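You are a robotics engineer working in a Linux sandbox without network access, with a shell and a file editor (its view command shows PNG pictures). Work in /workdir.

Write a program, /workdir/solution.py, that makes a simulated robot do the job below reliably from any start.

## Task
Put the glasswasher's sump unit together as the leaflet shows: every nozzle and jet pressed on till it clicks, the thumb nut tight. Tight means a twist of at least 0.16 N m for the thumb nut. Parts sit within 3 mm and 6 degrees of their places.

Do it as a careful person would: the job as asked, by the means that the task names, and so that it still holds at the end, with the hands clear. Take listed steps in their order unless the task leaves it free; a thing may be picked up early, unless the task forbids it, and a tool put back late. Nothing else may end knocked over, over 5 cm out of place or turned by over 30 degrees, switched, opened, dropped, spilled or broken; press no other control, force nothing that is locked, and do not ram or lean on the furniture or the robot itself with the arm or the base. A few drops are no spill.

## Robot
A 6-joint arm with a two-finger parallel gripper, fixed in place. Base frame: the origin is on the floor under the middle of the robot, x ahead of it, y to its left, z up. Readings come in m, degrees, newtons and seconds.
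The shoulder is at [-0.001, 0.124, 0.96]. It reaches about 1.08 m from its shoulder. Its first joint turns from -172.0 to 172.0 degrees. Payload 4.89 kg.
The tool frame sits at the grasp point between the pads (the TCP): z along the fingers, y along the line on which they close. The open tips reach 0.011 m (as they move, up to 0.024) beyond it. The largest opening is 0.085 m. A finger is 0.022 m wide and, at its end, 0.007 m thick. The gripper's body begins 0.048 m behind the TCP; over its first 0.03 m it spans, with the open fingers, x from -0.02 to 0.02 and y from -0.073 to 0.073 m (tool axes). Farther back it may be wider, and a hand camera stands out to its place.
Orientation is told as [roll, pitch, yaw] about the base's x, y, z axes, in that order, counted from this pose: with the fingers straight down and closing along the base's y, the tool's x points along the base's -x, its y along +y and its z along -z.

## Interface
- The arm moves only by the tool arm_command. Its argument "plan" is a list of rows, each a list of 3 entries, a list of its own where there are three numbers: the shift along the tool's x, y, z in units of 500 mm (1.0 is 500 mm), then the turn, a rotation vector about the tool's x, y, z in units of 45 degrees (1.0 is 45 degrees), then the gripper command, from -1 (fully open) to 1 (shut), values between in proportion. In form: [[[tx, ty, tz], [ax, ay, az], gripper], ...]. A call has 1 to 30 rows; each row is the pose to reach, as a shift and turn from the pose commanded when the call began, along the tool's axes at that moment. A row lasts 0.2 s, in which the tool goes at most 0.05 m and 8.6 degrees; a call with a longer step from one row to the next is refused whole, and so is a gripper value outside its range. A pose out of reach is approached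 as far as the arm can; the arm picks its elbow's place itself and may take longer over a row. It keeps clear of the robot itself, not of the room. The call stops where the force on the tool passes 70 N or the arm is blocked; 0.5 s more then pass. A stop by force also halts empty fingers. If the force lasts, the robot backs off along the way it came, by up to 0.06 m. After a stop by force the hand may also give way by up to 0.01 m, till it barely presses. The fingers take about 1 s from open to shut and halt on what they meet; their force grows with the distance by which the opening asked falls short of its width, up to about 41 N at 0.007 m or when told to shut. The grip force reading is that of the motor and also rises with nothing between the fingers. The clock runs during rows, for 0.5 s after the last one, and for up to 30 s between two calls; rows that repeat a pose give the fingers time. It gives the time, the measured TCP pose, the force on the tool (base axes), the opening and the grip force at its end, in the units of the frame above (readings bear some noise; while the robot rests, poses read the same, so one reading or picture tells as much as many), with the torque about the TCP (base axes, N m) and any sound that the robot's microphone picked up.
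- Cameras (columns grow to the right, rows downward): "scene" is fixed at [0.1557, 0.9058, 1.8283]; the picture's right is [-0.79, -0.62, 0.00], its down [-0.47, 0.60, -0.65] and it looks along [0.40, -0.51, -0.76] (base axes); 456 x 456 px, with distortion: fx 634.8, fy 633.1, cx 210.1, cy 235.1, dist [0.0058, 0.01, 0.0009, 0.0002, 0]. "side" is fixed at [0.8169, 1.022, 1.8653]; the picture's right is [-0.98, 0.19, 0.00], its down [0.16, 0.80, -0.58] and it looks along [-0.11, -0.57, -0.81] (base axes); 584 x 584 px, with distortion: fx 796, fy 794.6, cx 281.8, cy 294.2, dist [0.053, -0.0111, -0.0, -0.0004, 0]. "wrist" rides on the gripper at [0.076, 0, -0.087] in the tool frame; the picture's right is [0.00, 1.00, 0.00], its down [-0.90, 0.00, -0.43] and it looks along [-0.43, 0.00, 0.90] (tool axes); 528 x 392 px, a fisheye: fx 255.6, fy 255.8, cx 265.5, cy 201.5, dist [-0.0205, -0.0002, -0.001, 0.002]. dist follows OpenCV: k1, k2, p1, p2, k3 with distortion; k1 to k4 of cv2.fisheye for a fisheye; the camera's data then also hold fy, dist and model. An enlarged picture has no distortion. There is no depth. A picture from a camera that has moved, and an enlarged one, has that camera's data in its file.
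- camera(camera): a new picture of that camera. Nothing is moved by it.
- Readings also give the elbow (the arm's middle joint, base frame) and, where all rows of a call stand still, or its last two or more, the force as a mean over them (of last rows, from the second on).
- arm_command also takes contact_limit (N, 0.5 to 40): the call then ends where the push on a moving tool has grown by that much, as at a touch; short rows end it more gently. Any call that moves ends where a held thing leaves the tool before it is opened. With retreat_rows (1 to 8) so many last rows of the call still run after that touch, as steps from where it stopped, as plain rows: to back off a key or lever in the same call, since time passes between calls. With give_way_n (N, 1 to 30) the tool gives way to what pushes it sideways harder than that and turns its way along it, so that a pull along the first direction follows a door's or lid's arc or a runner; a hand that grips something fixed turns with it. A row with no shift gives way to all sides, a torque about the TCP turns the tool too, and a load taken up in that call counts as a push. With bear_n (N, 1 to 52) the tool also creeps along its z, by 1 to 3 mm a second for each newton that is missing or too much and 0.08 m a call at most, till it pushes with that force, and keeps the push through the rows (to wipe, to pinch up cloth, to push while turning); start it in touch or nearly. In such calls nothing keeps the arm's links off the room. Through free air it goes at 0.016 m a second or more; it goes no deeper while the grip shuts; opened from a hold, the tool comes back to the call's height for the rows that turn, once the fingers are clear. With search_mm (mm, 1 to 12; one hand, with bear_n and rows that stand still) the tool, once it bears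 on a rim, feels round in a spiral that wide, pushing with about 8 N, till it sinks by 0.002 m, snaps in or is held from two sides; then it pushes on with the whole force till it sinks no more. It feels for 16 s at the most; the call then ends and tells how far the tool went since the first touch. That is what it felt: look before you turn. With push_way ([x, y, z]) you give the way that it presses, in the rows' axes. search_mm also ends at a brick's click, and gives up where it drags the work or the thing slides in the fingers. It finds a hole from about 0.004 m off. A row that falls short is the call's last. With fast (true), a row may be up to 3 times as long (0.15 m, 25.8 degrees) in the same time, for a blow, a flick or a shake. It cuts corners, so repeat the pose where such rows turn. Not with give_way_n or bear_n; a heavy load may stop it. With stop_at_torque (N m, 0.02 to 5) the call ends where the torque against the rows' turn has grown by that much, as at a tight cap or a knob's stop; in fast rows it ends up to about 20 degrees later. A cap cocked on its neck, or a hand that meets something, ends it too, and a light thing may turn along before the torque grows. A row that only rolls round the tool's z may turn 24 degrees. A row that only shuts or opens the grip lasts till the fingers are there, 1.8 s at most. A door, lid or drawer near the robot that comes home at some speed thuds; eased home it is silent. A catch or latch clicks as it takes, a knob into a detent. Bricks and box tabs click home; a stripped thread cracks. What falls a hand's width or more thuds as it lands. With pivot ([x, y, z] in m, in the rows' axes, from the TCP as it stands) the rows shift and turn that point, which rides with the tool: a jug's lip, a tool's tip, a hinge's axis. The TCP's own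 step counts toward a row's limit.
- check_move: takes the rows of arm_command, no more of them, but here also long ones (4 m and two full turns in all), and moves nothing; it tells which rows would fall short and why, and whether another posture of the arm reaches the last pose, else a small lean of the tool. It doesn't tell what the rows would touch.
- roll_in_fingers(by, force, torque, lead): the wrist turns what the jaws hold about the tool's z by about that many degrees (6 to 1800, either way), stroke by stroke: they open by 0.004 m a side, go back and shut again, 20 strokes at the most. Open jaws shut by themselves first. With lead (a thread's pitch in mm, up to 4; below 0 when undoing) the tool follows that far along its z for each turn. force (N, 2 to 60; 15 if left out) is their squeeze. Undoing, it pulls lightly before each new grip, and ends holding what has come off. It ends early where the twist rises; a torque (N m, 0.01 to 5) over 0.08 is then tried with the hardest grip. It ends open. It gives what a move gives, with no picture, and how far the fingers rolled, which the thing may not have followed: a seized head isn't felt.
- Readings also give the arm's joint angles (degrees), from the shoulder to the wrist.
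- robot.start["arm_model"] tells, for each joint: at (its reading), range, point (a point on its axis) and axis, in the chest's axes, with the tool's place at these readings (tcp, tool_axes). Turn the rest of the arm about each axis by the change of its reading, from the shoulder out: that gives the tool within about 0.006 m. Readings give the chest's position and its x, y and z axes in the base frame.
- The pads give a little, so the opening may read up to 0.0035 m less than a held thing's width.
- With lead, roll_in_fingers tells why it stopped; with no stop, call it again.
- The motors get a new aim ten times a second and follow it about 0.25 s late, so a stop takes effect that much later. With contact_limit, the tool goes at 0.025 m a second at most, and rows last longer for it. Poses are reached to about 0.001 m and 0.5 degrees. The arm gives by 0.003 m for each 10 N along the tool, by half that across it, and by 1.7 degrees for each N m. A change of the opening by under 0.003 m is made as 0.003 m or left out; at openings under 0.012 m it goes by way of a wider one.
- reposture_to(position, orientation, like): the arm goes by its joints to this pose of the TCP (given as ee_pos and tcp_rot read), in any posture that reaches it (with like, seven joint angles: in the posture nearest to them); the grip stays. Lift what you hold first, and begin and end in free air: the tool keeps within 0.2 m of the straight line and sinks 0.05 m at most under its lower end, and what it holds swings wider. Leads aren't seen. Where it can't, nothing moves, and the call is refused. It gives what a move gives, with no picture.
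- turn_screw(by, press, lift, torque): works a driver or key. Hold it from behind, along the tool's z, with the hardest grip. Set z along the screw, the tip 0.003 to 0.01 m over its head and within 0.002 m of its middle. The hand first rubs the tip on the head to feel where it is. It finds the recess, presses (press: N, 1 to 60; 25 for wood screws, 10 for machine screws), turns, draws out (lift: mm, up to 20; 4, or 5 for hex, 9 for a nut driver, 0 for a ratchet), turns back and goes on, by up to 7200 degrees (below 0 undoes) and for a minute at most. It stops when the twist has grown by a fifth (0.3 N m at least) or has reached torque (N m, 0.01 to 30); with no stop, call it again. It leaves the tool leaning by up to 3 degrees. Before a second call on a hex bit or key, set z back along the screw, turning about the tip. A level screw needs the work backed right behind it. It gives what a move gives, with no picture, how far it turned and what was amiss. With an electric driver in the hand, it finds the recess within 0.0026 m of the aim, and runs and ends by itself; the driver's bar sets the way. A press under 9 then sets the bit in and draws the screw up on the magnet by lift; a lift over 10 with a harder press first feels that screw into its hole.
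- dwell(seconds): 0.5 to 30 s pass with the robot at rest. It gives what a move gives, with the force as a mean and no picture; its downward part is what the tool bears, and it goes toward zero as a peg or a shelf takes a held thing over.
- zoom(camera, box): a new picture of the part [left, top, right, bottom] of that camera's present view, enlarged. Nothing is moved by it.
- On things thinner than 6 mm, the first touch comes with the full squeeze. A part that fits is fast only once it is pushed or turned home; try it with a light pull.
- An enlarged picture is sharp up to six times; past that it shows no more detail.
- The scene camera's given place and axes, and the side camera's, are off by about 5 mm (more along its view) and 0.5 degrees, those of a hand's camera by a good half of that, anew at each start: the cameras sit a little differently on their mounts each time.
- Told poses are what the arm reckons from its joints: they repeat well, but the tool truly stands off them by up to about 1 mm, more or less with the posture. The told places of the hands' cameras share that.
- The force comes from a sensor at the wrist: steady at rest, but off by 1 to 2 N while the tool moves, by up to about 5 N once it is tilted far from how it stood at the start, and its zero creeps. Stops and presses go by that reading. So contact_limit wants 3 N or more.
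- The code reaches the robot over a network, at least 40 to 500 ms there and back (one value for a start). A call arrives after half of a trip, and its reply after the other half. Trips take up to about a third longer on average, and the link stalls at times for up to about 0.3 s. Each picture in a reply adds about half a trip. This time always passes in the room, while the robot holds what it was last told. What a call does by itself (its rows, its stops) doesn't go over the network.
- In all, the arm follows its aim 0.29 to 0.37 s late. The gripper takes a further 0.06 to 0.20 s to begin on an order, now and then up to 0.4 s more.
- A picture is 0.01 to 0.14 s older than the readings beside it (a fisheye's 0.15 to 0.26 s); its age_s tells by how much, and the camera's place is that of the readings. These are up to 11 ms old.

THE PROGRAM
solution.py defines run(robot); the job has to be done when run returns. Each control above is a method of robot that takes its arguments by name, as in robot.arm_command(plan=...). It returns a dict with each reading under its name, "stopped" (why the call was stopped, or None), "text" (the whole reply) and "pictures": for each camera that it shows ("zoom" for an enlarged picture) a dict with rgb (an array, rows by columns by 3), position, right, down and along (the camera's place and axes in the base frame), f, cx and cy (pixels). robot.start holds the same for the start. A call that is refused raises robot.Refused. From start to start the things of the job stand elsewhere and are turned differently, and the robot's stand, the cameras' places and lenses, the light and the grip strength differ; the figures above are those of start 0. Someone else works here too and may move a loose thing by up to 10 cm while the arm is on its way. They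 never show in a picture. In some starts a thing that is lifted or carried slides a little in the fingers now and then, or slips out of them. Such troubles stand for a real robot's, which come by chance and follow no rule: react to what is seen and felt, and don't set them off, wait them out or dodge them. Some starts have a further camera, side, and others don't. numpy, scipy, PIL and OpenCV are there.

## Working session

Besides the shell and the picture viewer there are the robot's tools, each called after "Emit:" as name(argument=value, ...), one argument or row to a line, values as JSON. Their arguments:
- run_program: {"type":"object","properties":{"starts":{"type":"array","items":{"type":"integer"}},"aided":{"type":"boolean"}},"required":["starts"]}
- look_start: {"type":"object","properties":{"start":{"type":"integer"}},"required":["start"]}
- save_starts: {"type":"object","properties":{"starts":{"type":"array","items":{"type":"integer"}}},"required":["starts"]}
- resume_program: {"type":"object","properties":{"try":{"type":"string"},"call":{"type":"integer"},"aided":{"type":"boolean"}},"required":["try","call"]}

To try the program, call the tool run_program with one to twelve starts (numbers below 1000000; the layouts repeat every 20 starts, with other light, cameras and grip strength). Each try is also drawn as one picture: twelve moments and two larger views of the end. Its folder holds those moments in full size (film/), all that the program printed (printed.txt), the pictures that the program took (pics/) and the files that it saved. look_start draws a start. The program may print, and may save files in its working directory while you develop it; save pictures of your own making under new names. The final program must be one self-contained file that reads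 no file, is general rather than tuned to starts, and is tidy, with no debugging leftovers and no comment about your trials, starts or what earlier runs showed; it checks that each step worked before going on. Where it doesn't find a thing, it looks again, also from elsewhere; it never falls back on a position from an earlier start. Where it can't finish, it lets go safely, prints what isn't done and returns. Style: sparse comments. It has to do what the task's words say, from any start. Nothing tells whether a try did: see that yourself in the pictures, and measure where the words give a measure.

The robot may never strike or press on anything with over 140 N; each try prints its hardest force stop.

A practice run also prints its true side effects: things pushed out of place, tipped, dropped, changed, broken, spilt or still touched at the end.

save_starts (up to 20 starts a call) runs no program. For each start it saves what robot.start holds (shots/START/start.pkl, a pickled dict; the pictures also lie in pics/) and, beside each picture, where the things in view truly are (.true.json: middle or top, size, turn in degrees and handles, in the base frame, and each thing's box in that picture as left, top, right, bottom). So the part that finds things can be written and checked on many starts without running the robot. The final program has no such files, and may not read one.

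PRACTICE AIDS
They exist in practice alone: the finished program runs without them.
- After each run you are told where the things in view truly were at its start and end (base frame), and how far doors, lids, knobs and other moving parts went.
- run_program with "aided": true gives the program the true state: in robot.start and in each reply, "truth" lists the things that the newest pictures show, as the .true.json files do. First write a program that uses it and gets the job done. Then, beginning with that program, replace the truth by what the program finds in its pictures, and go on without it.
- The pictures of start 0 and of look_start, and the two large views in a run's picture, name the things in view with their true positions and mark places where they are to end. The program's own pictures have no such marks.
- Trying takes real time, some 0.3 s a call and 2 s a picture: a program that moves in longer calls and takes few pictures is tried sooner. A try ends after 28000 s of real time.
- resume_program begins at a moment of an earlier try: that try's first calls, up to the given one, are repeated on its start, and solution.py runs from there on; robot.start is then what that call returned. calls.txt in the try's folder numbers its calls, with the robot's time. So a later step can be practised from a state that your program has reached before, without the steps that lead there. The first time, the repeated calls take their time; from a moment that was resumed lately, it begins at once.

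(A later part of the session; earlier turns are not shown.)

```bash
cd /workdir && cat src/e_room.py src/e_spot.py
```

```text
def find_workplace(views):
    """Roughly where the middle between the two green trays is; x points away from the robot."""
    masks = [cv2.morphologyEx(is_green(v.smooth).astype(np.float32), cv2.MORPH_OPEN, np.ones((3, 3))) for v in views]
    most, places, green = 0, None, None
    for z in np.arange(0.5, 0.95, 0.005):
        points = grid(np.array([0.55, 0, z]), np.eye(3), 0.65, 1.1, 0.01)
        pixels = [view.project(points) for view in views]
        votes = sum((sample(m, p) > 0.5) & v.shows(p) for v, m, p in zip(views, masks, pixels))
        agreement = (votes > 1).sum() / ((votes > 0).sum() + 100)
        if agreement > most:
            most, places, green = agreement, points, votes > 0
    if most < 0.15:
        return None
    labels, count = ndimage.label(ndimage.binary_closing(green))
    trays = sorted((places[labels == k + 1] for k in range(count)), key=len)[-2:]
    if len(trays) < 2 or len(trays[0]) < 200:
        return None
    a, b = (tray.mean(0) for tray in trays)
    middle = (a + b) / 2
    return Pose(middle, level(heading(middle) + wrap(heading(a - b) + 90 - heading(middle), 180)))




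@dataclass(eq=False)
class Block:
    """An obstacle: a prism on a rounded rectangle, or only a wall of that thickness along its outline."""
    pose: Pose
    half: tuple
    height: float
    rounding: float = 0.0
    wall: float = 0.0

    def outside(self, points):
        beyond = np.abs((points - self.pose.at) @ self.pose.axes[:, :2]) - self.half + self.rounding
        return np.linalg.norm(np.maximum(beyond, 0), axis=-1) + np.minimum(beyond.max(-1), 0) - self.rounding

    def distance(self, points):
        aside = self.outside(points)
        if self.wall:
            aside = np.abs(aside + self.wall / 2) - self.wall / 2
        above = (points - self.pose.at) @ self.pose.axes[:, 2] - self.height
        return np.hypot(np.maximum(aside, 0), np.maximum(above, 0)) + np.minimum(np.maximum(aside, above), 0)


def blend(views, points, feature):
    """The mean of a feature of the colours at those points, over the views that show them."""
    pixels = [view.project(points) for view in views]
    shown = [view.shows(p, 12) for view, p in zip(views, pixels)]
    total = sum(feature(sample(view.smooth, p)) * mask for view, p, mask in zip(views, pixels, shown))
    return total / np.maximum(sum(shown), 1)


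def find_trays(views, place):
    points = grid(place.point(UP * 0.008), place.axes, 0.3, 0.6, 0.002)
    green = ndimage.binary_opening(blend(views, points, is_green) > 0.5)
    labels, count = ndimage.label(ndimage.binary_closing(green, iterations=2))
    trays = []
    for patch in (points[labels == k + 1] for k in range(count)):
        if len(patch) > 5000:
            middle, size, yaw = cv2.minAreaRect(np.float32(patch[:, :2]))
            pose = Pose(np.array([*middle, place.at[2]]), level(yaw))
            trays.append(Block(pose, np.divide(size, 2) - 0.0015, TRAY_RIM, 0.017, 0.004))
    return trays


def find_walls(views, place):
    """Walls beside the trays, known by the long dark seam where they meet the table."""
    def seam(colours):
        value = ndimage.uniform_filter1d(np.log(colours.max(2) + 10), 9, axis=0)
        depth = np.minimum(np.roll(value, 5, 1), np.roll(value, -5, 1)) - value
        return np.clip(depth / 0.2, 0, 1) * (np.roll(hsv(colours)[1], 8, 1) < 0.3)

    walls = []
    for side in (-1, 1):
        axes = place.axes * [side, side, 1]
        points = grid(place.point([0, side * 0.57, 0]), axes, 0.19, 0.15, 0.002)
        marks = blend(views, points, seam)
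        lines = []
        for yaw in np.arange(-8, 8, 0.25):
            out = (points - place.at) @ (level(yaw) @ axes[:, 1])
            votes, bins = np.histogram(out, np.arange(0.44, 0.7, 0.002), weights=marks / len(marks))
            lines.append((votes.max(), bins[votes.argmax()], yaw))
        votes, out, yaw = max(lines)
        if votes > 0.5:
            walls.append(Block(Pose(place.at, level(yaw) @ axes, votes).shifted([0, out + 1, 0]), (3, 1), 3))
    return walls


def find_leaflet(views, place):
    """The leaflet, a bright sheet that leans back behind the plate, with all that is under it."""
    edge = np.linspace(-1, 1, 24)[:, None] * [0, LEAFLET_HALF[1], 0]
    flank = np.linspace(0.01, 0.15, 8)[:, None] * [1, 0, 0]
    border = np.vstack([edge, edge[0] + flank, edge[-1] + flank])
    inward = np.repeat([[1, 0, 0], [0, 1, 0], [0, -1, 0]], [24, 8, 8], 0)
    feet = grid(place.point([0.27, -0.02, 0]), place.axes, 0.11, 0.13, 0.005).reshape(-1, 1, 3)
    greys = [np.log(cv2.GaussianBlur(view.smooth.min(2), (0, 0), 2) + 10) for view in views]
    sheet = Pose(place.at, place.axes, -np.inf)
    for yaw in np.arange(-16, 17, 2):
        axes = level(yaw) @ place.axes @ turn([0, -np.radians(LEAFLET_SLOPE), 0])
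        total, count = 0, 0
        for view, grey in zip(views, greys):
            inner, outer = (view.project(feet + (border + k * inward) @ axes.T) for k in (0.005, -0.008))
            shown = view.shows(inner) & view.shows(outer)
            total += np.clip((sample(grey, inner) - sample(grey, outer)) / 0.25, -1, 1) * shown
            count += shown
        score = (total / np.maximum(count, 1)).mean(1)
        if score.max() > sheet.quality:
            sheet = Pose(feet[score.argmax(), 0], axes, score.max())
    return [Block(sheet.shifted([LEAFLET_HALF[0], 0, 0]), LEAFLET_HALF, 0.005)] if sheet.quality > 0.4 else []


class Room:
    """What stands on and around the table."""

    def __init__(self, views, place, plate):
        self.table, self.plate = plate.at[2], plate
        self.brink = Block(place.shifted([-1.27, 0, 0]), (1, 3), 3)
        self.trays = find_trays(views, place)
        self.fences = find_walls(views, place) + find_leaflet(views, place)

    def slab(self):
        return Block(self.plate, PLATE_HALF, PLATE_TOP, 0.015)

    def floor(self, at):
        if self.slab().outside(at) < 0:
            return self.table + PLATE_TOP
        return self.table + TRAY_FLOOR * any(tray.outside(at) < 0 for tray in self.trays)

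    def landing(self, view, ray, height):
        """The spot on the plate, a tray or the table over which the ray passes at that height."""
        for floor in self.table + np.array([PLATE_TOP, TRAY_FLOOR, 0]):
            at = view.at_height(ray, floor + height) - UP * height
            if self.floor(at) >= floor:
                return at

    def is_open(self, at):
        taken = [self.plate.point(seat) for seat in (FILTER_SEAT, PIPE_SEAT, np.zeros(3))]
        within = all(bound.distance(at) > 0 for bound in [self.brink, *self.fences])
        return within and all(apart(at, place) > 0.028 for place in taken)


class TopView:
    """The part of a picture within radius of a point, as seen from straight above with pixels of 1 mm."""

    def __init__(self, view, around, radius, fallen=False):
        self.view = view
        self.points = grid(around + UP * 0.02, np.eye(3), radius + 0.03, radius + 0.03, MM)
        pixels = view.project(self.points)
        flat, shown = sample(view.smooth, pixels), view.shows(pixels)
        self.inside = shown & (np.linalg.norm((self.points - around)[..., :2], axis=2) < radius)
        self.flat, self.field = flat, edge_field(flat)
        hue, saturation, value = hsv(flat)
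        shade = value / (cv2.medianBlur(value.astype(np.uint8), 91) + 1.0)
        plain = saturation < np.where(is_green(flat), 0.24, 0.3)
        lines = np.ones((1, 7)), np.ones((7, 1)), np.eye(5), np.eye(5)[::-1]
        dots = value < 0.9 * np.min([cv2.morphologyEx(value, cv2.MORPH_CLOSE, np.uint8(line)) for line in lines], 0)
        yellow = (np.abs(hue - 47) < 15) & (saturation > 0.42)
        paints = {"pitch": shade < 0.27,
                  "black": (shade > 0.27) & (shade < 0.68) & (saturation * value < 18),
                  "white": plain & (shade > 1.15),
                  "grey": plain & (shade > 0.7),
                  "dotted": plain & ndimage.binary_dilation(dots, iterations=5),
                  "blue": (np.abs(hue - 215) < 22) & (saturation > 0.4),
                  "yellow": yellow,
                  "brass": ndimage.binary_dilation(yellow, iterations=4, mask=value > 235),
                  "red": (np.abs(wrap(hue - 2)) < 14) & (saturation > 0.38)}
        if fallen:
            paints["pitch"] = paints["black"] = paints["pitch"] | paints["black"]
            paints["white"] = paints["grey"]
        self.paints = {colour: np.float32(mask & shown) for colour, mask in paints.items()}

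    def peaks(self, score, least, spacing):
        """Rays to the peaks of a score, the best first, each with its height."""
        score = score + np.linspace(0, 0.001, score.size).reshape(score.shape)  # breaks ties
        peaks = (score > least) & (score == cv2.dilate(score, np.ones((int(spacing),) * 2))) & self.inside
        order = np.argsort(-score[peaks])
        return list(zip(self.points[peaks][order] - self.view.eye, score[peaks][order]))

    def faces(self, kind):
        """How much each place looks like a round face of the kind's size and colour."""
        inner, outer, height = kind.face
        depth = self.view.eye[2] - self.points[0, 0, 2]
        y, x = np.mgrid[-32:33, -32:33] * (depth + 0.017 - height * MM) / depth
        r, bearing = np.hypot(x, y), np.arctan2(y, x)
        rims = sum(np.exp(-0.5 * (r - rim) ** 2) for rim in (inner, outer) if rim)
        roundness = sum(cv2.filter2D(self.field[..., k], -1, np.float32(rims * wave(2 * bearing) / rims.sum()))
                        for k, wave in enumerate((np.cos, np.sin)))
        painted = mean(self.paints[kind.colour], (r >= inner) & (r < outer - 0.5))
        return (roundness + 0.3 * painted) * (painted > 0.5)

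    def patches(self, kind):
        """How much each place looks like a lone patch of the kind's size and colour, of whatever outline."""
        r, span = np.hypot(*np.mgrid[-45:46, -45:46]) * MM, kind.span()
        core, around = np.maximum(1 - (r / span) ** 2, 0), (r > span) & (r < span + 0.012)
        return mean(self.paints[kind.colour], core) - 1.5 * mean(self.paints[kind.colour], around)

    def stripes(self, kind):
        """How much each place looks like the middle of an arm's bar."""
        cells, score = np.mgrid[-130:131, -130:131].transpose(1, 2, 0), 0
        near = np.linalg.norm(cells, axis=2) * MM < kind.bar.length / 2
        for across in (level(yaw)[0, :2] for yaw in range(0, 180, 2)):
            marks = stripe(lambda aside: np.roll(self.flat, np.int32(np.round(across * aside / MM)), (0, 1)), kind)
            score = np.maximum(score, mean(marks * self.paints[kind.colour], near * np.exp(-0.4 * (cells @ across) ** 2)))
        return score


def mean(image, weights):
    return cv2.filter2D(image, -1, np.float32(weights / weights.sum()))


def stripe(colours, kind):
    """How clearly a line runs along an arm's bar, from 0 to 1; colours gives what is seen so far aside from it."""
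    left, right, inner_left, inner_right = (np.log(colours(kind.radius * k) + 15) for k in (0.8, -0.8, 0.25, -0.25))
    contrast = np.minimum(np.linalg.norm(inner_left - left, axis=2), np.linalg.norm(inner_right - right, axis=2))
    return np.clip((contrast - np.linalg.norm(inner_left - inner_right, axis=2)) / 0.2, 0, 1)


def bar_axes(view, kind, at):
    """Which way an arm with its hub at that place points, or None where no bar leaves the hub."""
    angles = np.radians(np.arange(0, 180, 0.5))[:, None, None]
    along = np.concatenate([np.cos(angles), np.sin(angles), 0 * angles], 2)
    spine = at + UP * kind.bar.height + along * np.outer([-1, 1], np.arange(0.028, 0.12, 0.004)).reshape(-1, 1)
    marks = stripe(lambda aside: view.colours(spine + np.cross(UP, along) * aside), kind)
    score = ndimage.gaussian_filter1d(np.mean(marks * view.shows(view.project(spine)), 1), 2, mode="wrap")
    return level(score.argmax() / 2) if score.max() > 0.3 else None


@dataclass(eq=False)
class Part:
    kind: Kind
    pose: Pose
    score: float = 0.0

    def top(self):
        return self.pose.point(UP * self.kind.height)

    def middle(self):
        return self.pose.point(UP * self.kind.height / 2)

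    def bottom(self):
        """The point under the middle that is level with the lowest one."""
        slant = np.radians(tilt(self.pose.axes))
        lowest = (self.kind.shape[0].profile @ [-np.sin(slant), np.cos(slant)]).min(initial=0)
        return np.append(self.middle()[:2], self.pose.at[2] + lowest)

    def stands(self):
        return tilt(self.pose.axes) < 35

    def in_sight(self, eye, ray):
        return min(off_line(point, eye, ray) for point in (self.pose.at, self.middle(), self.top())) < self.kind.radius

    def blocks(self):
        radius, bar = self.kind.radius, self.kind.bar
        hub = Block(self.pose, (radius, radius), self.kind.height, radius)
        return [hub, Block(self.pose, (bar.length / 2, bar.width / 2), bar.height)] if bar else [hub]

    def obstacles(self):
        if self.stands():
            return self.blocks()
        thick, axes = np.hypot(self.kind.radius, self.kind.height / 2), level(heading(self.pose.axes[:, 0]))
        return [Block(Pose(self.middle(), axes), (self.kind.span(), thick), thick, thick)]


def strongest(parts, position):
    """Of the parts that claim the same position, the ones that are seen best."""
    kept = []
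    for part in sorted(parts, key=lambda part: -part.score):
        if all(apart(position(part), position(other)) > 0.7 * (part.kind.radius + other.kind.radius) for other in kept):
            kept.append(part)
    return kept


def spot(view, room, around, radius):
    """The loose parts that stand upright within radius of a point on the table."""
    top, found = TopView(view, around, radius), []
    for kind in KINDS:
        rise = UP * kind.face[2] * MM
        rail = RAIL_HEIGHT * (kind is RING)
        for ray, score in top.peaks(top.faces(kind), 0.33, 3 * kind.face[1])[:kind.count + 3]:
            at = room.landing(view, ray, rail + rise[2]) + UP * rail
            axes = bar_axes(view, kind, at) if kind.pegs else np.eye(3)
            rim = grid(at + rise, np.eye(3), kind.radius, kind.radius, 1.99 * kind.radius)
            if axes is not None and room.is_open(at) and view.shows(view.project(rim)).all():
                pose = fit(view, kind.shape, Pose(at, axes), 0.004, spin=2 if kind.pegs else 0)
                if pose.quality > 0.55:
                    found.append(Part(kind, pose, pose.quality + score + 0.4 * bool(kind.pegs)))
    return strongest(found, lambda part: view.at_height(part.top() - view.eye, room.table))


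def hints(view, kind, around, radius):
    """Rays to what might be a fallen part of that kind, each with its score."""
    top = TopView(view, around, radius, fallen=True)
    score = np.maximum(top.faces(kind) - 0.3, top.stripes(kind) if kind.pegs else top.patches(kind))
    return top.peaks(score, 0.15, np.hypot(2 * kind.radius, kind.height) / MM)


def recognise_arm(view, room, kind, at):
    """The best fitting pose of an arm near that point; it may lie on its side and across other things."""
    axes, ray = bar_axes(view, kind, at - UP * kind.bar.height), at - view.eye
    if axes is None:
        return Pose(at, np.eye(3))
    shape, hinge = kind.flank(), unit(np.cross(ray, axes[:, 0]))
    fits = [fit_bar(view, kind.shape, Pose(at - UP * kind.height / 2, axes), 0.03)]
    fits[0].quality = agreement(view, kind.shape, fits[0]) * (fits[0].at[2] > room.table - 0.005)
    for roll in np.radians([55, -55, 72, -72, 90, -90, 108, -108]):
        rolled = Pose(np.zeros(3), axes @ turn([roll, 0, 0])).shifted(-UP * kind.bar.height / 2)
        guesses = [rolled.turned(0, turn(hinge * pitch), view.at_height(ray, room.floor(at) + kind.radius + rise))
                   for rise in np.arange(0, 0.03, 0.006) for pitch in np.radians(np.arange(-12, 13, 3))]
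        fits.append(best_fit(view, shape, guesses, 0.025, rise=0.005, sway=5, spin=2))
        fits[-1].quality = agreement(view, shape, fits[-1])
    return best(fits)


def recognise(view, room, kind, at):
    """The best fitting pose of a part near that point, however it has come to rest."""
    if kind.pegs:
        return recognise_arm(view, room, kind, at)
    fits = []
    for slant in np.radians((0, 20, 45, 70, 90) + (110, 135, 160, 180) * (kind not in EITHER_WAY_UP)):
        guesses = []
        for yaw in np.linspace(0, 360, 1 + 2 * int(np.sin(slant) * max(kind.span() / 0.0015, 12)), endpoint=False):
            part = Part(kind, Pose(np.zeros(3), level(yaw) @ turn([0, slant, 0])))
            for rail in (0, RAIL_HEIGHT) if slant == 0 else (0,):
                under = room.landing(view, at - view.eye, rail + (part.middle() - part.bottom())[2])
                guesses.append(Pose(under + UP * rail - part.bottom(), part.pose.axes))
        fits.append(best_fit(view, kind.shape, guesses, 0.012, rise=0.002, sway=10))
    return max(fits, key=lambda pose: pose.quality - 0.08 * (abs(wrap(tilt(pose.axes), 90)) > 10))
```

```bash
cd /workdir && cat src/f_arm.py; sed -n 1,330p src/g_job.py
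```

```text
WIDEST = 0.085
PALM = 0.048
HOUSING = 0.048
STIFFNESS = 10 / 0.003
DRIFT = 0.1
CALIBRATION = [(90, 0, 0.03, 0.17), (90, 0, 0, 0.035), (90, 0, 0.076, 0.035), (0, 0, 0.076, 0.035), (0, -22, 0.02, 0.04),
               (0, 20, 0.02, 0.04), (0, 0, 0, 0.035), (-90, 0, 0, 0.035), (-90, 0, 0.076, 0.035), (-90, 0, 0.03, 0.17)]


def tip_reach(opening):
    """How far the fingertips stand beyond the TCP; they swing on links."""
    return np.sqrt(0.0571 ** 2 - (opening / 2 - 0.0053) ** 2) - 0.0326


def hand_points(opening):
    """Points on the hull of fingers, gripper and camera, in tool axes."""
    tip, y = tip_reach(opening), opening / 2
    half = [(x, y + out, tip) for x in np.linspace(-0.011, 0.011, 7) for out in (0, 0.0035, 0.007)]
    half += [(x, y + out, tip - back) for x in (-0.011, 0, 0.011)
             for out, back in ((0.01, 0.003), (0.013, 0.006), (0.014, 0.02), (0.016, 0.035))]
    half += [(x, out, z) for x in (-0.018, 0.018) for out, z in (
        (y + 0.032, tip - 0.044), ((y + 0.105) / 2, -0.05), (0.073, -0.08), (0.02, -PALM))]
    half += [(x, 0.016, z) for x in (-0.054, 0.07, 0.099) for z in (-0.083, -0.118)]
    half += [(0.04 * np.cos(a), 0.04 * np.sin(a), z) for a in np.linspace(0, np.pi, 5) for z in (-0.1, -0.18)]
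    return np.vstack([half, np.multiply(half, [1, -1, 1])])


class Arm:
    """Moves the hand to poses in the base frame and takes pictures with its camera; held is posed in tool axes."""

    def __init__(self, robot):
        self.robot = robot
        self.reading = robot.start
        self.aim = self.pose()
        self.opening, self.clicks, self.held = WIDEST, 0, None
        self.mount = np.zeros(6)
        self.lens = View(robot.start["pictures"]["wrist"])
        self.lens.eye = (self.lens.eye - self.aim.at) @ self.aim.axes
        self.lens.axes = self.lens.axes @ self.aim.axes
        model = robot.start["arm_model"]
        points, across = np.array([*model["point"], model["tcp"]]), np.array(model["axis"][1])
        self.base = points[0] + robot.start["chest position"]
        self.offset, self.wrist_offset = (points[6] - points[0]) @ across, (points[5] - points[4]) @ across
        self.upper_arm, self.forearm = (np.linalg.norm(np.cross(points[i + 1] - points[i], across)) for i in (2, 3))
        self.wrist_length, self.hand_length = (abs((points[7] - points[5]) @ model["axis"][i]) for i in (5, 6))

    def pose(self):
        rotation = Rotation.from_euler("xyz", self.reading["tcp_rot"], degrees=True)
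        return Pose(np.array(self.reading["ee_pos"]), rotation.as_matrix() @ hand_axes(0))

    def force(self):
        return np.array(self.reading["contact_force"])

    def width(self):
        return self.reading["gripper_width"]

    def twist(self, pose):
        """The hand's yaw, counted from the direction in which the arm reaches out."""
        out = pose.at - self.base
        swing = heading(out) - np.degrees(np.arcsin(min(self.offset / np.hypot(*out[:2]), 1)))
        return wrap(heading(pose.axes[:, 1]) - 90 - swing)

    def joints(self, pose):
        """The middles of the wrist's three housings, or None where the pose is out of reach."""
        wrist = pose.point([0, 0, -self.hand_length])
        out = wrist - self.base
        if np.hypot(*out[:2]) < 2 * self.offset or abs(self.twist(pose)) > 160:
            return None
        across = level(heading(out) - np.degrees(np.arcsin(self.offset / np.hypot(*out[:2]))))[:, 1]
        second = wrist - self.wrist_length * unit(np.cross(pose.axes[:, 2], across))
        stretch = np.linalg.norm(np.cross(second - self.base, across)) / (self.upper_arm + self.forearm)
        if not 0.2 < stretch < 0.988:
            return None
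        return np.array([wrist, second + 0.02 * across, second - (self.wrist_offset + 0.04) * across])

    def call(self, control, **arguments):
        try:
            reply = control(**arguments)
        except self.robot.Refused as refusal:
            raise Retry(f"the robot refused: {refusal}") from refusal
        self.clicks += any(sound in str(reply.get("heard")) for sound in ("snap", "click"))
        return reply

    def command(self, poses, **limits):
        """Runs through the poses, one to a row; tells whether it got to the last."""
        grip = float(np.clip(1 - 2 * self.opening / WIDEST, -1, 1))
        for first in range(0, len(poses), 30):
            rows = poses[first:first + 30]
            plan = [[((p.at - self.aim.at) @ self.aim.axes / 0.5).tolist(),
                     (Rotation.from_matrix(self.aim.axes.T @ p.axes).as_rotvec(degrees=True) / 45).tolist(), grip]
                    for p in rows]
            self.reading = self.call(self.robot.arm_command, plan=plan, **limits)
            self.aim, now = rows[-1], self.pose()
            give = 0.007 + 2 * np.linalg.norm(self.force()) / STIFFNESS
            if self.held and self.width() < 0.003:
                kind, self.held, self.aim = self.held.kind, None, now
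                raise Slipped(f"the {kind.name} slipped out of the fingers")
            if self.reading["stopped"] or np.linalg.norm(now.at - self.aim.at) > give:
                self.aim = now
                return False
        return True

    def rows(self, stops, step):
        poses = [self.aim]
        for stop in stops:
            start = poses[-1]
            degrees = np.degrees(Rotation.from_matrix(stop.axes @ start.axes.T).magnitude())
            count = int(max(np.linalg.norm(stop.at - start.at) / step, degrees / 8) + 0.999)
            poses += [start.towards(stop, k / count) for k in range(1, count + 1)]
        return poses[1:] or [stops[-1]]

    def move(self, *stops, step=0.04, rest=1, **limits):
        return self.command(self.rows(stops, step) + [stops[-1]] * rest, **limits)

    def settle(self, pose):
        """Moves the free hand there, and corrects the aim, as the robot never tells its commanded pose."""
        for _ in range(4):
            if not self.move(pose, step=0.008):
                raise Retry("the hand was held up")
            now = self.pose()
            error, skew = now.at - pose.at, Rotation.from_matrix(now.axes @ pose.axes.T).as_rotvec()
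            self.aim = Pose(pose.at + 0.5 * error, turn(0.5 * skew) @ pose.axes)
            if np.hypot(*error[:2]) < 0.0007 and np.degrees(np.linalg.norm(skew)) < 0.6:
                break

    def lower(self, pose, limit=4, step=0.002):
        """Goes down to the pose, or till the push has grown by limit; tells how far above it the hand is."""
        if not self.move(pose.at_height(self.aim.at[2]), pose, step=step, contact_limit=limit):
            if "row's line" in self.reading["text"]:
                self.aim = pose.at_height(self.aim.at[2])
        return self.pose().at[2] - pose.at[2]

    def jaws(self, opening):
        self.opening = float(np.clip(opening, 0, WIDEST))
        self.command([self.aim])

    def screw(self, torque):
        """Turns the nut between the fingers on for a while; tells whether its twist rose to the torque."""
        self.reading = self.call(self.robot.roll_in_fingers, by=1800, force=20, torque=torque, lead=THREAD_PITCH / MM)
        self.aim, self.opening = self.pose(), self.width()
        return "rose to the torque" in self.reading["text"]

    def picture(self, camera):
        return self.call(self.robot.camera, camera=camera)["pictures"][camera]

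    def look(self, point, radius):
        """An enlarged picture of the ball with that radius around the point."""
        now = self.pose()
        point = (point - now.at) @ now.axes
        size = np.array(self.lens.rgb.shape[1::-1])
        angle = np.arctan(radius / np.linalg.norm(point - self.lens.eye))
        half = int(np.clip(self.lens.focal[0] * angle, size[0] / 12, size[1] / 2))
        middle = np.clip(self.lens.project(point), half, size - half).astype(int)
        box = [*(middle - half).tolist(), *(middle + half).tolist()]
        return View(self.call(self.robot.zoom, camera="wrist", box=box)["pictures"]["zoom"], self.mount)

    def with_eye_at(self, eye, axes):
        return Pose(eye - axes @ self.lens.eye, axes)




# From the best to the worst: the hand's lean, how far off the fingers' middle a part is taken, and whether over a rim.
STANCES = [(0, inset * MM, False) for inset in (0, 3, -3, 6, -6, 38, -38)] + [(0, 0, True)] + [
    stance for lean, inset in ((10, 3), (18, 5), (25, 6), (33, 6), (42, 7), (52, 8)) for way in (1, -1)
    for stance in ((way * lean, way * inset * MM, False), (way * lean, 0, True))]
LEANS = np.arange(-60, 39, 2)


class Job:
    def __init__(self, robot):
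        self.robot, self.arm = robot, Arm(robot)
        self.place = self.room = self.taken_at = None
        self.last_seen, self.fumbles = self.arm.aim.at, 0
        self.loose, self.rails, self.misses, self.tried = [], [], [], []
        self.fitted, self.visited, self.fast = {}, set(), set()

    # Getting about

    def blocks(self, but=None):
        plate = self.room.plate
        posts = [(FILTER_SEAT, 0.03, SOCKET_RIM), (PIPE_SEAT, 0.021, SOCKET_RIM),
                 (np.zeros(3), 0.018, SHOULDER), (np.zeros(3), 0.008, SHAFT_END), (np.zeros(3), 0.005, SPINDLE_TOP)]
        return ([Block(plate.shifted(at), (r, r), height, r) for at, r, height in posts]
                + [self.room.slab()] + self.room.trays + self.room.fences
                + [block for part in self.known() if part is not but for block in part.obstacles()])

    def clearance(self, poses, opening, blocks, load=np.zeros((0, 3))):
        """The least room that hand, wrist and load have at these poses; more is asked far from the fingertips."""
        joints = [self.arm.joints(pose) for pose in poses]
        if any(housings is None for housings in joints):
            return -1.0
        hull = np.vstack([hand_points(opening), load])
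        margins = np.r_[np.clip(-0.12 * hull[:, 2], 0, 0.012), [HOUSING + 0.015] * 3]
        points = np.array([np.vstack([pose.point(hull), housings]) for pose, housings in zip(poses, joints)])
        if (points[..., 2] - margins)[:, margins > 0].min() < self.room.table + TRAY_FLOOR:
            return -1.0
        return min((block.distance(points) - margins).min() for block in blocks)

    def roomiest(self, choices, opening, load=np.zeros((0, 3)), blocks=None):
        """Of several lists of poses, the one with room for the hand and little turning to do, and that room."""
        arm, blocks = self.arm, blocks or self.blocks()
        rooms = np.array([self.clearance(poses, opening, blocks, load) for poses in choices])
        twists = np.array([arm.twist(poses[0]) for poses in choices])
        k = np.argmax(np.minimum(rooms, 0.012) - 1e-5 * (np.abs(twists) + np.abs(twists - arm.twist(arm.aim))))
        return choices[k], rooms[k]

    def load(self):
        if not self.arm.held:
            return np.zeros((0, 3))
        hull = [grid(block.pose.point(UP * z), block.pose.axes, *np.add(block.half, 1e-4), min(block.half))
                for block in self.arm.held.blocks() for z in (0, block.height)]
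        return np.vstack([points.reshape(-1, 3) for points in hull])

    def in_reach(self, pose):
        """The pose, drawn level towards the robot as far as the arm needs."""
        inward = unit((self.arm.base - pose.at) * [1, 1, 0])
        drawn = (Pose(pose.at + inward * pull, pose.axes) for pull in np.arange(0, 0.3, 0.01))
        return next((nearer for nearer in drawn if self.arm.joints(nearer) is not None), pose)

    def routes(self, goal):
        """Ways up, across and down to the goal, the low and straight ones first."""
        arm, start = self.arm, self.arm.aim
        swing = heading(goal.at - arm.base) - heading(start.at - arm.base) + arm.twist(goal) - arm.twist(start)
        swing += wrap(heading(goal.axes[:, 1]) - heading(start.axes[:, 1]) - swing)
        for z in np.arange(0, 0.26, 0.03) + max(start.at[2], goal.at[2]):
            first, last = (self.in_reach(end.at_height(z)) for end in (start, goal))
            rise, fall = (self.in_reach(end.raised(min(z - end.at[2], 0.04))) for end in (start, goal))
            halfway = level(swing / 2) @ start.axes
            yield [rise, first, Pose((first.at + last.at) / 2, halfway), last, fall]
            for middle in (last.at, first.at, np.append(self.place.point([-0.1, -0.1, 0])[:2], z)):
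                yield [rise, first, *(Pose(middle, axes) for axes in (start.axes, halfway, goal.axes)), last, fall]

    def travel(self, goal):
        arm = self.arm
        if not self.room:
            return self.go(arm.aim.at_height(max(arm.aim.at[2], goal.at[2])), goal)
        hand = arm.width() if arm.held else arm.opening, self.blocks(), self.load()
        wanted = np.clip(self.clearance([self.in_reach(arm.aim.raised(0.04)), goal], *hand) - 0.002, 0, 0.02)
        for rise, *between, fall in self.routes(goal):
            rows = arm.rows([rise, *between, fall, goal], 0.015)
            if self.clearance(rows[len(arm.rows([rise], 0.015)) - 1:], *hand) > wanted:
                return self.go(rise, *between, *(fall.towards(goal, share) for share in (0, 0.35, 0.7, 1)))
        raise Retry("no free way")

    def go(self, *route, **options):
        if not self.arm.move(*route, **options):
            raise Retry("the hand was held up on its way")

    # Looking

    def vantage(self, point, height):
        """Takes the camera above a point on the table."""
        axes = hand_axes(heading(self.place.axes[:, 0]))
        eyes = (point + (self.place.at - point) * k + UP * height for k in np.arange(0, 1, 0.05))
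        for pose in (self.in_reach(self.arm.with_eye_at(eye, axes)) for eye in eyes):
            if not self.room or self.clearance([pose], WIDEST, self.blocks()) > 0.02:
                return self.travel(pose)
        raise Retry("no place to look from")

    def calibrate(self, plate):
        """Corrects the hand camera's mounting from views of the spindle; gives the plate, or None if it moved."""
        arm, tip, views = self.arm, plate.point(UP * SPINDLE_TOP), []
        for yaw, lean, ahead, height in CALIBRATION:
            axes = hand_axes(heading(self.place.axes[:, 0]) + yaw, lean)
            pose = Pose(tip - axes @ [ahead, 0, height], axes)
            if arm.joints(pose) is not None:
                self.go(pose, rest=2)
                views.append(arm.look(tip - UP * 0.012, 0.02))
                if fit(views[-1], SPINDLE, plate, 0.012, rise=0.003).quality < 0.25:
                    return None
        mount, plate, misfit = solve_mount(views, plate)
        note("misfit", misfit, len(views))
        if misfit < 0.0004:
            arm.mount = mount
            return plate
        return None

    def find_place(self):
        """Finds the trays in the first pictures or, failing that, in new ones from higher up."""
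        arm, pictures = self.arm, self.robot.start["pictures"]
        self.place = find_workplace([View(pictures[camera]) for camera in ("scene", "wrist")])
        for swing in (0, -20, 40):
            if self.place is None:
                self.go(arm.aim.at_height(arm.base[2] + 0.25).swung(arm.base, swing))
                self.place = find_workplace([View(arm.picture(camera)) for camera in pictures])
        return self.place is not None

    def find_room(self):
        arm = self.arm
        for y in (0, 0, 0.06, -0.06, 0):
            self.vantage(self.place.point([-0.08, y, 0]), 0.42)
            plate = find_plate(arm.look(self.place.point([-0.03, y, 0]), 0.2))
            plate = plate and self.calibrate(plate)
            if plate:
                break
        else:
            raise Failed("the sump plate wasn't found")
        self.place.at[2] = plate.at[2]
        tiles = []
        for y in (-0.28, 0, 0.28):
            self.vantage(self.place.point([-0.06, y, 0]), 0.44)
            middles = [self.place.point([x, 1.25 * y, 0]) for x in (-0.07, 0.17)]
            tiles += [(arm.look(middle, 0.21), middle) for middle in middles]
        self.room = Room([view for view, _ in tiles], self.place, plate)
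        self.loose = strongest([part for view, middle in tiles for part in spot(view, self.room, middle, 0.28)],
                               lambda part: part.pose.at)
        for kind in KINDS:
            self.muster(kind)
        self.rails = [Block(part.pose, (0.03, 0.03), 0) for part in self.loose if part.kind is RING]
        return True

    def known(self):
        return [*self.loose, *self.fitted.values()]

    def missing(self, kind):
        return sum(part.kind is kind for part in self.known()) < kind.count

    def scan(self, kind, above, middle):
        """Looks from above one point at the patch of table around another; gives what might be a missing part."""
        arm, room = self.arm, self.room
        arm.opening = WIDEST
        self.vantage(above, 0.36)
        view = arm.look(middle, 0.18)

        def is_new(at):
            return room.is_open(at) and not any(part.in_sight(view.eye, at - view.eye) for part in self.known())

        spots = [(room.landing(view, ray, kind.height / 2) + UP * kind.height / 2, score)
                 for ray, score in hints(view, kind, middle, 0.24)]
        for at, score in [(at, score) for at, score in spots if is_new(at)][:3]:
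            pose = recognise(arm.look(at, kind.span() + 0.04), room, kind, at)
            part = Part(kind, pose, pose.quality + score - 0.2 * sum(apart(at, old) < 0.03 for old in self.tried))
            note(f"scan {kind.name} {part.score:.2f}", part.pose, Pose(at, np.eye(3)))
            if is_new(part.middle()) and pose.quality > 0.4:
                yield part

    def search(self, kind):
        """Looks for a missing part around where it was last, then all over the table and in under the arms."""
        last, found = np.append(self.last_seen[:2], self.room.table), []
        looks = [[self.place.point([x, y, 0])] * 2 for x in (-0.12, 0.15) for y in np.linspace(-0.42, 0.36, 4)]
        looks += [self.room.plate.point(np.outer([0.14, 0.02], [x, y, 0])) for x in (-1, 1) for y in (-1, 1)]
        looks = [(last, last)] + sorted(looks, key=lambda look: apart(look[0], last))
        for part in (part for look in looks for part in self.scan(kind, *look)):
            found.append(part)
            if part.score > 1.05:
                break
        if found:
            self.loose.append(max(found, key=lambda part: part.score))
            self.tried.append(self.loose[-1].middle())
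        return bool(found)

    def muster(self, kind):
        while self.missing(kind) and self.search(kind):
            pass

    def find_unit(self):
        """Measures anew where the plate is and how the arms on it are turned."""
        room, sockets = self.room, ((FILTER_SEAT, FILTER_SOCKET), (PIPE_SEAT, PIPE_SOCKET))
        for x, y, search in ((-0.04, 0, 0.015), (-0.04, 0, 0.12), (-0.08, 0.07, 0.12), (0.02, -0.07, 0.12)):
            self.vantage(room.plate.point([x, y, 0]), 0.42)
            view, ends = self.arm.look(room.plate.point([0, 0, 0.08]), 0.16 + search / 2), []
            for seat, socket_shape in sockets:
                tops = [(part.kind.shape, part.pose, np.zeros(3)) for part in self.fitted.values()
                        if apart(part.pose.at, room.plate.point(seat)) < 0.01]
                shape, pose, offset = tops[-1] if tops else (socket_shape, room.plate, seat)
                ends.append(fit(view, shape, slide(view, shape, pose, search), 0.012).shifted(offset))
            note("unit", ends[0].quality, ends[1].quality, apart(ends[0].at, ends[1].at))
            span = apart(ends[0].at, ends[1].at) - apart(FILTER_SEAT, PIPE_SEAT)
            if abs(span) < 0.003 and min(end.quality for end in ends) > 0.4:
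                break
        else:
            raise Failed("the sump plate wasn't found again")
        axes = level(heading(ends[0].at - ends[1].at) - 90)
        middle = (ends[0].at + ends[1].at - axes @ (FILTER_SEAT + PIPE_SEAT)) / 2
        plate = Pose(middle, axes).at_height(room.table)
        note("plate", plate, room.plate)
        if max(apart(plate.point(seat), room.plate.point(seat)) for seat, _ in sockets) > 0.0025:
            for part in self.fitted.values():
                part.pose = plate @ room.plate.inverse() @ part.pose
            room.plate = plate
        for part in self.fitted.values():
            if part.kind.pegs:
                self.find_swing(view, part)
        return view

    def find_swing(self, view, rotor):
        """Measures how an arm is turned on the spindle."""
        shape = [seat.kind.shape[0].moved(seat.offset) if seat in self.fitted else seat.guide[0]
                 for seat in LEAFLET if seat.carrier is rotor.kind]
        seen = Pose(rotor.pose.at, rotor.pose.axes, 0.35)
        for yaw in sorted(np.arange(-180, 180, 2), key=abs):
            seen = best([seen, fit(view, shape, rotor.pose.swung(rotor.pose.at, yaw), 0.002, spin=3)])
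            if seen.quality > 0.6 and abs(yaw) > 4:
                break
        note("swing", seen, rotor.pose)
        self.swing(rotor.kind, wrap(heading(seen.axes[:, 0]) - heading(rotor.pose.axes[:, 0])))

    def swing(self, kind, yaw):
        """Notes that an arm has turned on the spindle, with all that is on it."""
        for seat, part in self.fitted.items():
            if kind in (seat.kind, seat.carrier):
                part.pose = part.pose.swung(self.room.plate.at, yaw)

    def swing_to(self, seat, at):
        """Notes that an arm has turned so that the peg of this seat is there."""
        hub = self.room.plate.at
        self.swing(seat.carrier, wrap(heading(at - hub) - heading(self.target(seat).at - hub)))

    # Taking

    def grips(self, part, lean, inset, over_rim):
        """The hand's poses on a part in one stance, each with the part's width between the fingers."""
        kind, slant = part.kind, tilt(part.pose.axes)
        width = kind.width if part.stands() else kind.height if kind.pegs else 2 * kind.radius
        ways = [(yaw, width) for yaw in range(0, 360, 10)]
        tips = part.pose.point(UP * kind.hold_at)
        if not part.stands():
            tips = part.middle() - UP * (0.002 if kind.pegs else 0.012)
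        floor = self.room.floor(part.middle())
        if abs(inset) > 0.03:
            along, inset = part.pose.axes[:, 0] * inset, 0
            ways = [(heading(along), kind.bar.width if part.stands() else kind.bar.height)] if kind.pegs else []
            tips += along
        elif kind.pegs:
            ways = [(heading(part.pose.axes[:, 0]) + yaw, width) for yaw in (0, 180)]
        elif 12 < slant < 168:
            ways = [(heading(part.pose.axes[:, 2]) + yaw, width) for yaw in (0, 180)]
            ways += [(yaw + 90, kind.height) for yaw, _ in ways if abs(slant - 90) < 12]
        elif kind is RING and tips[2] > floor:
            ways = [(heading(self.place.axes[:, 0]) + yaw, width) for yaw in (-10, 0, 10, 170, 180, 190)]
        corner = (0.011 - abs(inset)) * np.sin(np.radians(abs(lean)))
        tips[2] = max(tips[2] + corner, floor + 0.0012 + max(corner, 0.008 * over_rim))
        if tips[2] > part.middle()[2] + (kind.height / 2 - 0.0015 if abs(slant - 90) > 55 else -0.001):
            return []
        return [(Pose(tips, hand_axes(yaw, lean)).shifted([-inset, 0, -tip_reach(width)]), width) for yaw, width in ways]

    def grasp(self, part):
        """The room, pose, opening and width of the grip that has the most room, and helps to right a fallen part."""
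        arm, options = self.arm, [(-np.inf, -np.inf, None, 0, 0)]
        blocks = [block for block in self.blocks(part) if block.height > 0.06 or block.distance(part.top()) < 0.4]
        misses = [pose for pose in self.misses if apart(pose.at, part.middle()) < 0.03 + part.kind.radius]
        wanted = 0.003 * (1 + len(misses))
        gaps = (0.007, 0.003) if part.stands() else (0.012, 0.007, 0.003)
        for lean, inset, over_rim in STANCES:
            for pose, width in self.grips(part, lean, inset, over_rim):
                if any(apart(pose.at, miss.at) < 0.002 and angle(pose.axes[:, 0], miss.axes[:, 0]) < 25 for miss in misses):
                    continue
                way_in = [pose.raised(z) for z in (0.002 * over_rim, 0.02, 0.04, 0.06)]
                shut = self.clearance(way_in[:1], width, blocks)
                for gap in gaps if shut > 0 else ():
                    free = min(shut, self.clearance(way_in, width + 2 * gap, blocks))
                    merit = min(free, wanted + 0.001) + 0.03 * min(free, 0.04) + 0.2 * (gap - min(abs(inset), 0.01))
                    merit -= 6e-5 * abs(lean) + 0.0005 * over_rim + 6e-6 * abs(arm.twist(pose))
                    if not part.stands():
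                        merit -= 2e-4 * min(tilt(hand_axes(0, last) @ pose.axes.T @ part.pose.axes) for last in LEANS)
                    options.append((merit, free, pose, width + 2 * gap, width))
            _, free, pose, opening, width = max(options, key=lambda option: option[0])
            if free > wanted and part.stands():
                break
        note("grasp", *((round(tilt(-pose.axes)), ((pose.inverse() @ part.pose).at * 1000).round().tolist(), free) if pose else ()))
        return free, pose, opening, width

    def examine(self, part):
        """The loose part as a close look shows it."""
        kind = part.kind
        view = self.arm.look(part.middle(), min(kind.span(), 0.09) + 0.04)
        if kind.pegs and not part.stands():
            seen = fit(view, kind.flank(), part.pose, 0.008, rise=0.0005, spin=2)
            seen.quality = agreement(view, kind.flank(), seen)
        else:
            seen = fit(view, kind.shape, part.pose, 0.008, rise=0.0005, spin=2 if kind.pegs else 0)
        if seen.quality < 0.55 or tilt(seen.axes) > 6:
            other = recognise(view, self.room, kind, part.middle())
            note("other", other, seen)
            seen = other if other.quality > max(seen.quality + 0.08, 0.45) else seen
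        note("seen", seen, part.pose)
        if seen.quality < 0.38:
            raise Retry(f"the {kind.name} isn't where it was")
        return Part(kind, seen)

    def pick(self, part, pose, opening, width):
        kind, arm = part.kind, self.arm
        self.last_seen, arm.opening = part.middle(), opening
        above = 2 * part.middle()[2] - part.bottom()[2] - pose.point(hand_points(width))[:, 2].min()
        self.travel(pose.raised(above + 0.03))
        self.loose.remove(part)
        seen = self.examine(part)
        shift = seen.middle() - part.middle()
        skew = wrap(angle(seen.pose.axes[:, 2], part.pose.axes[:, 2]), 180 if kind in EITHER_WAY_UP else 360)
```

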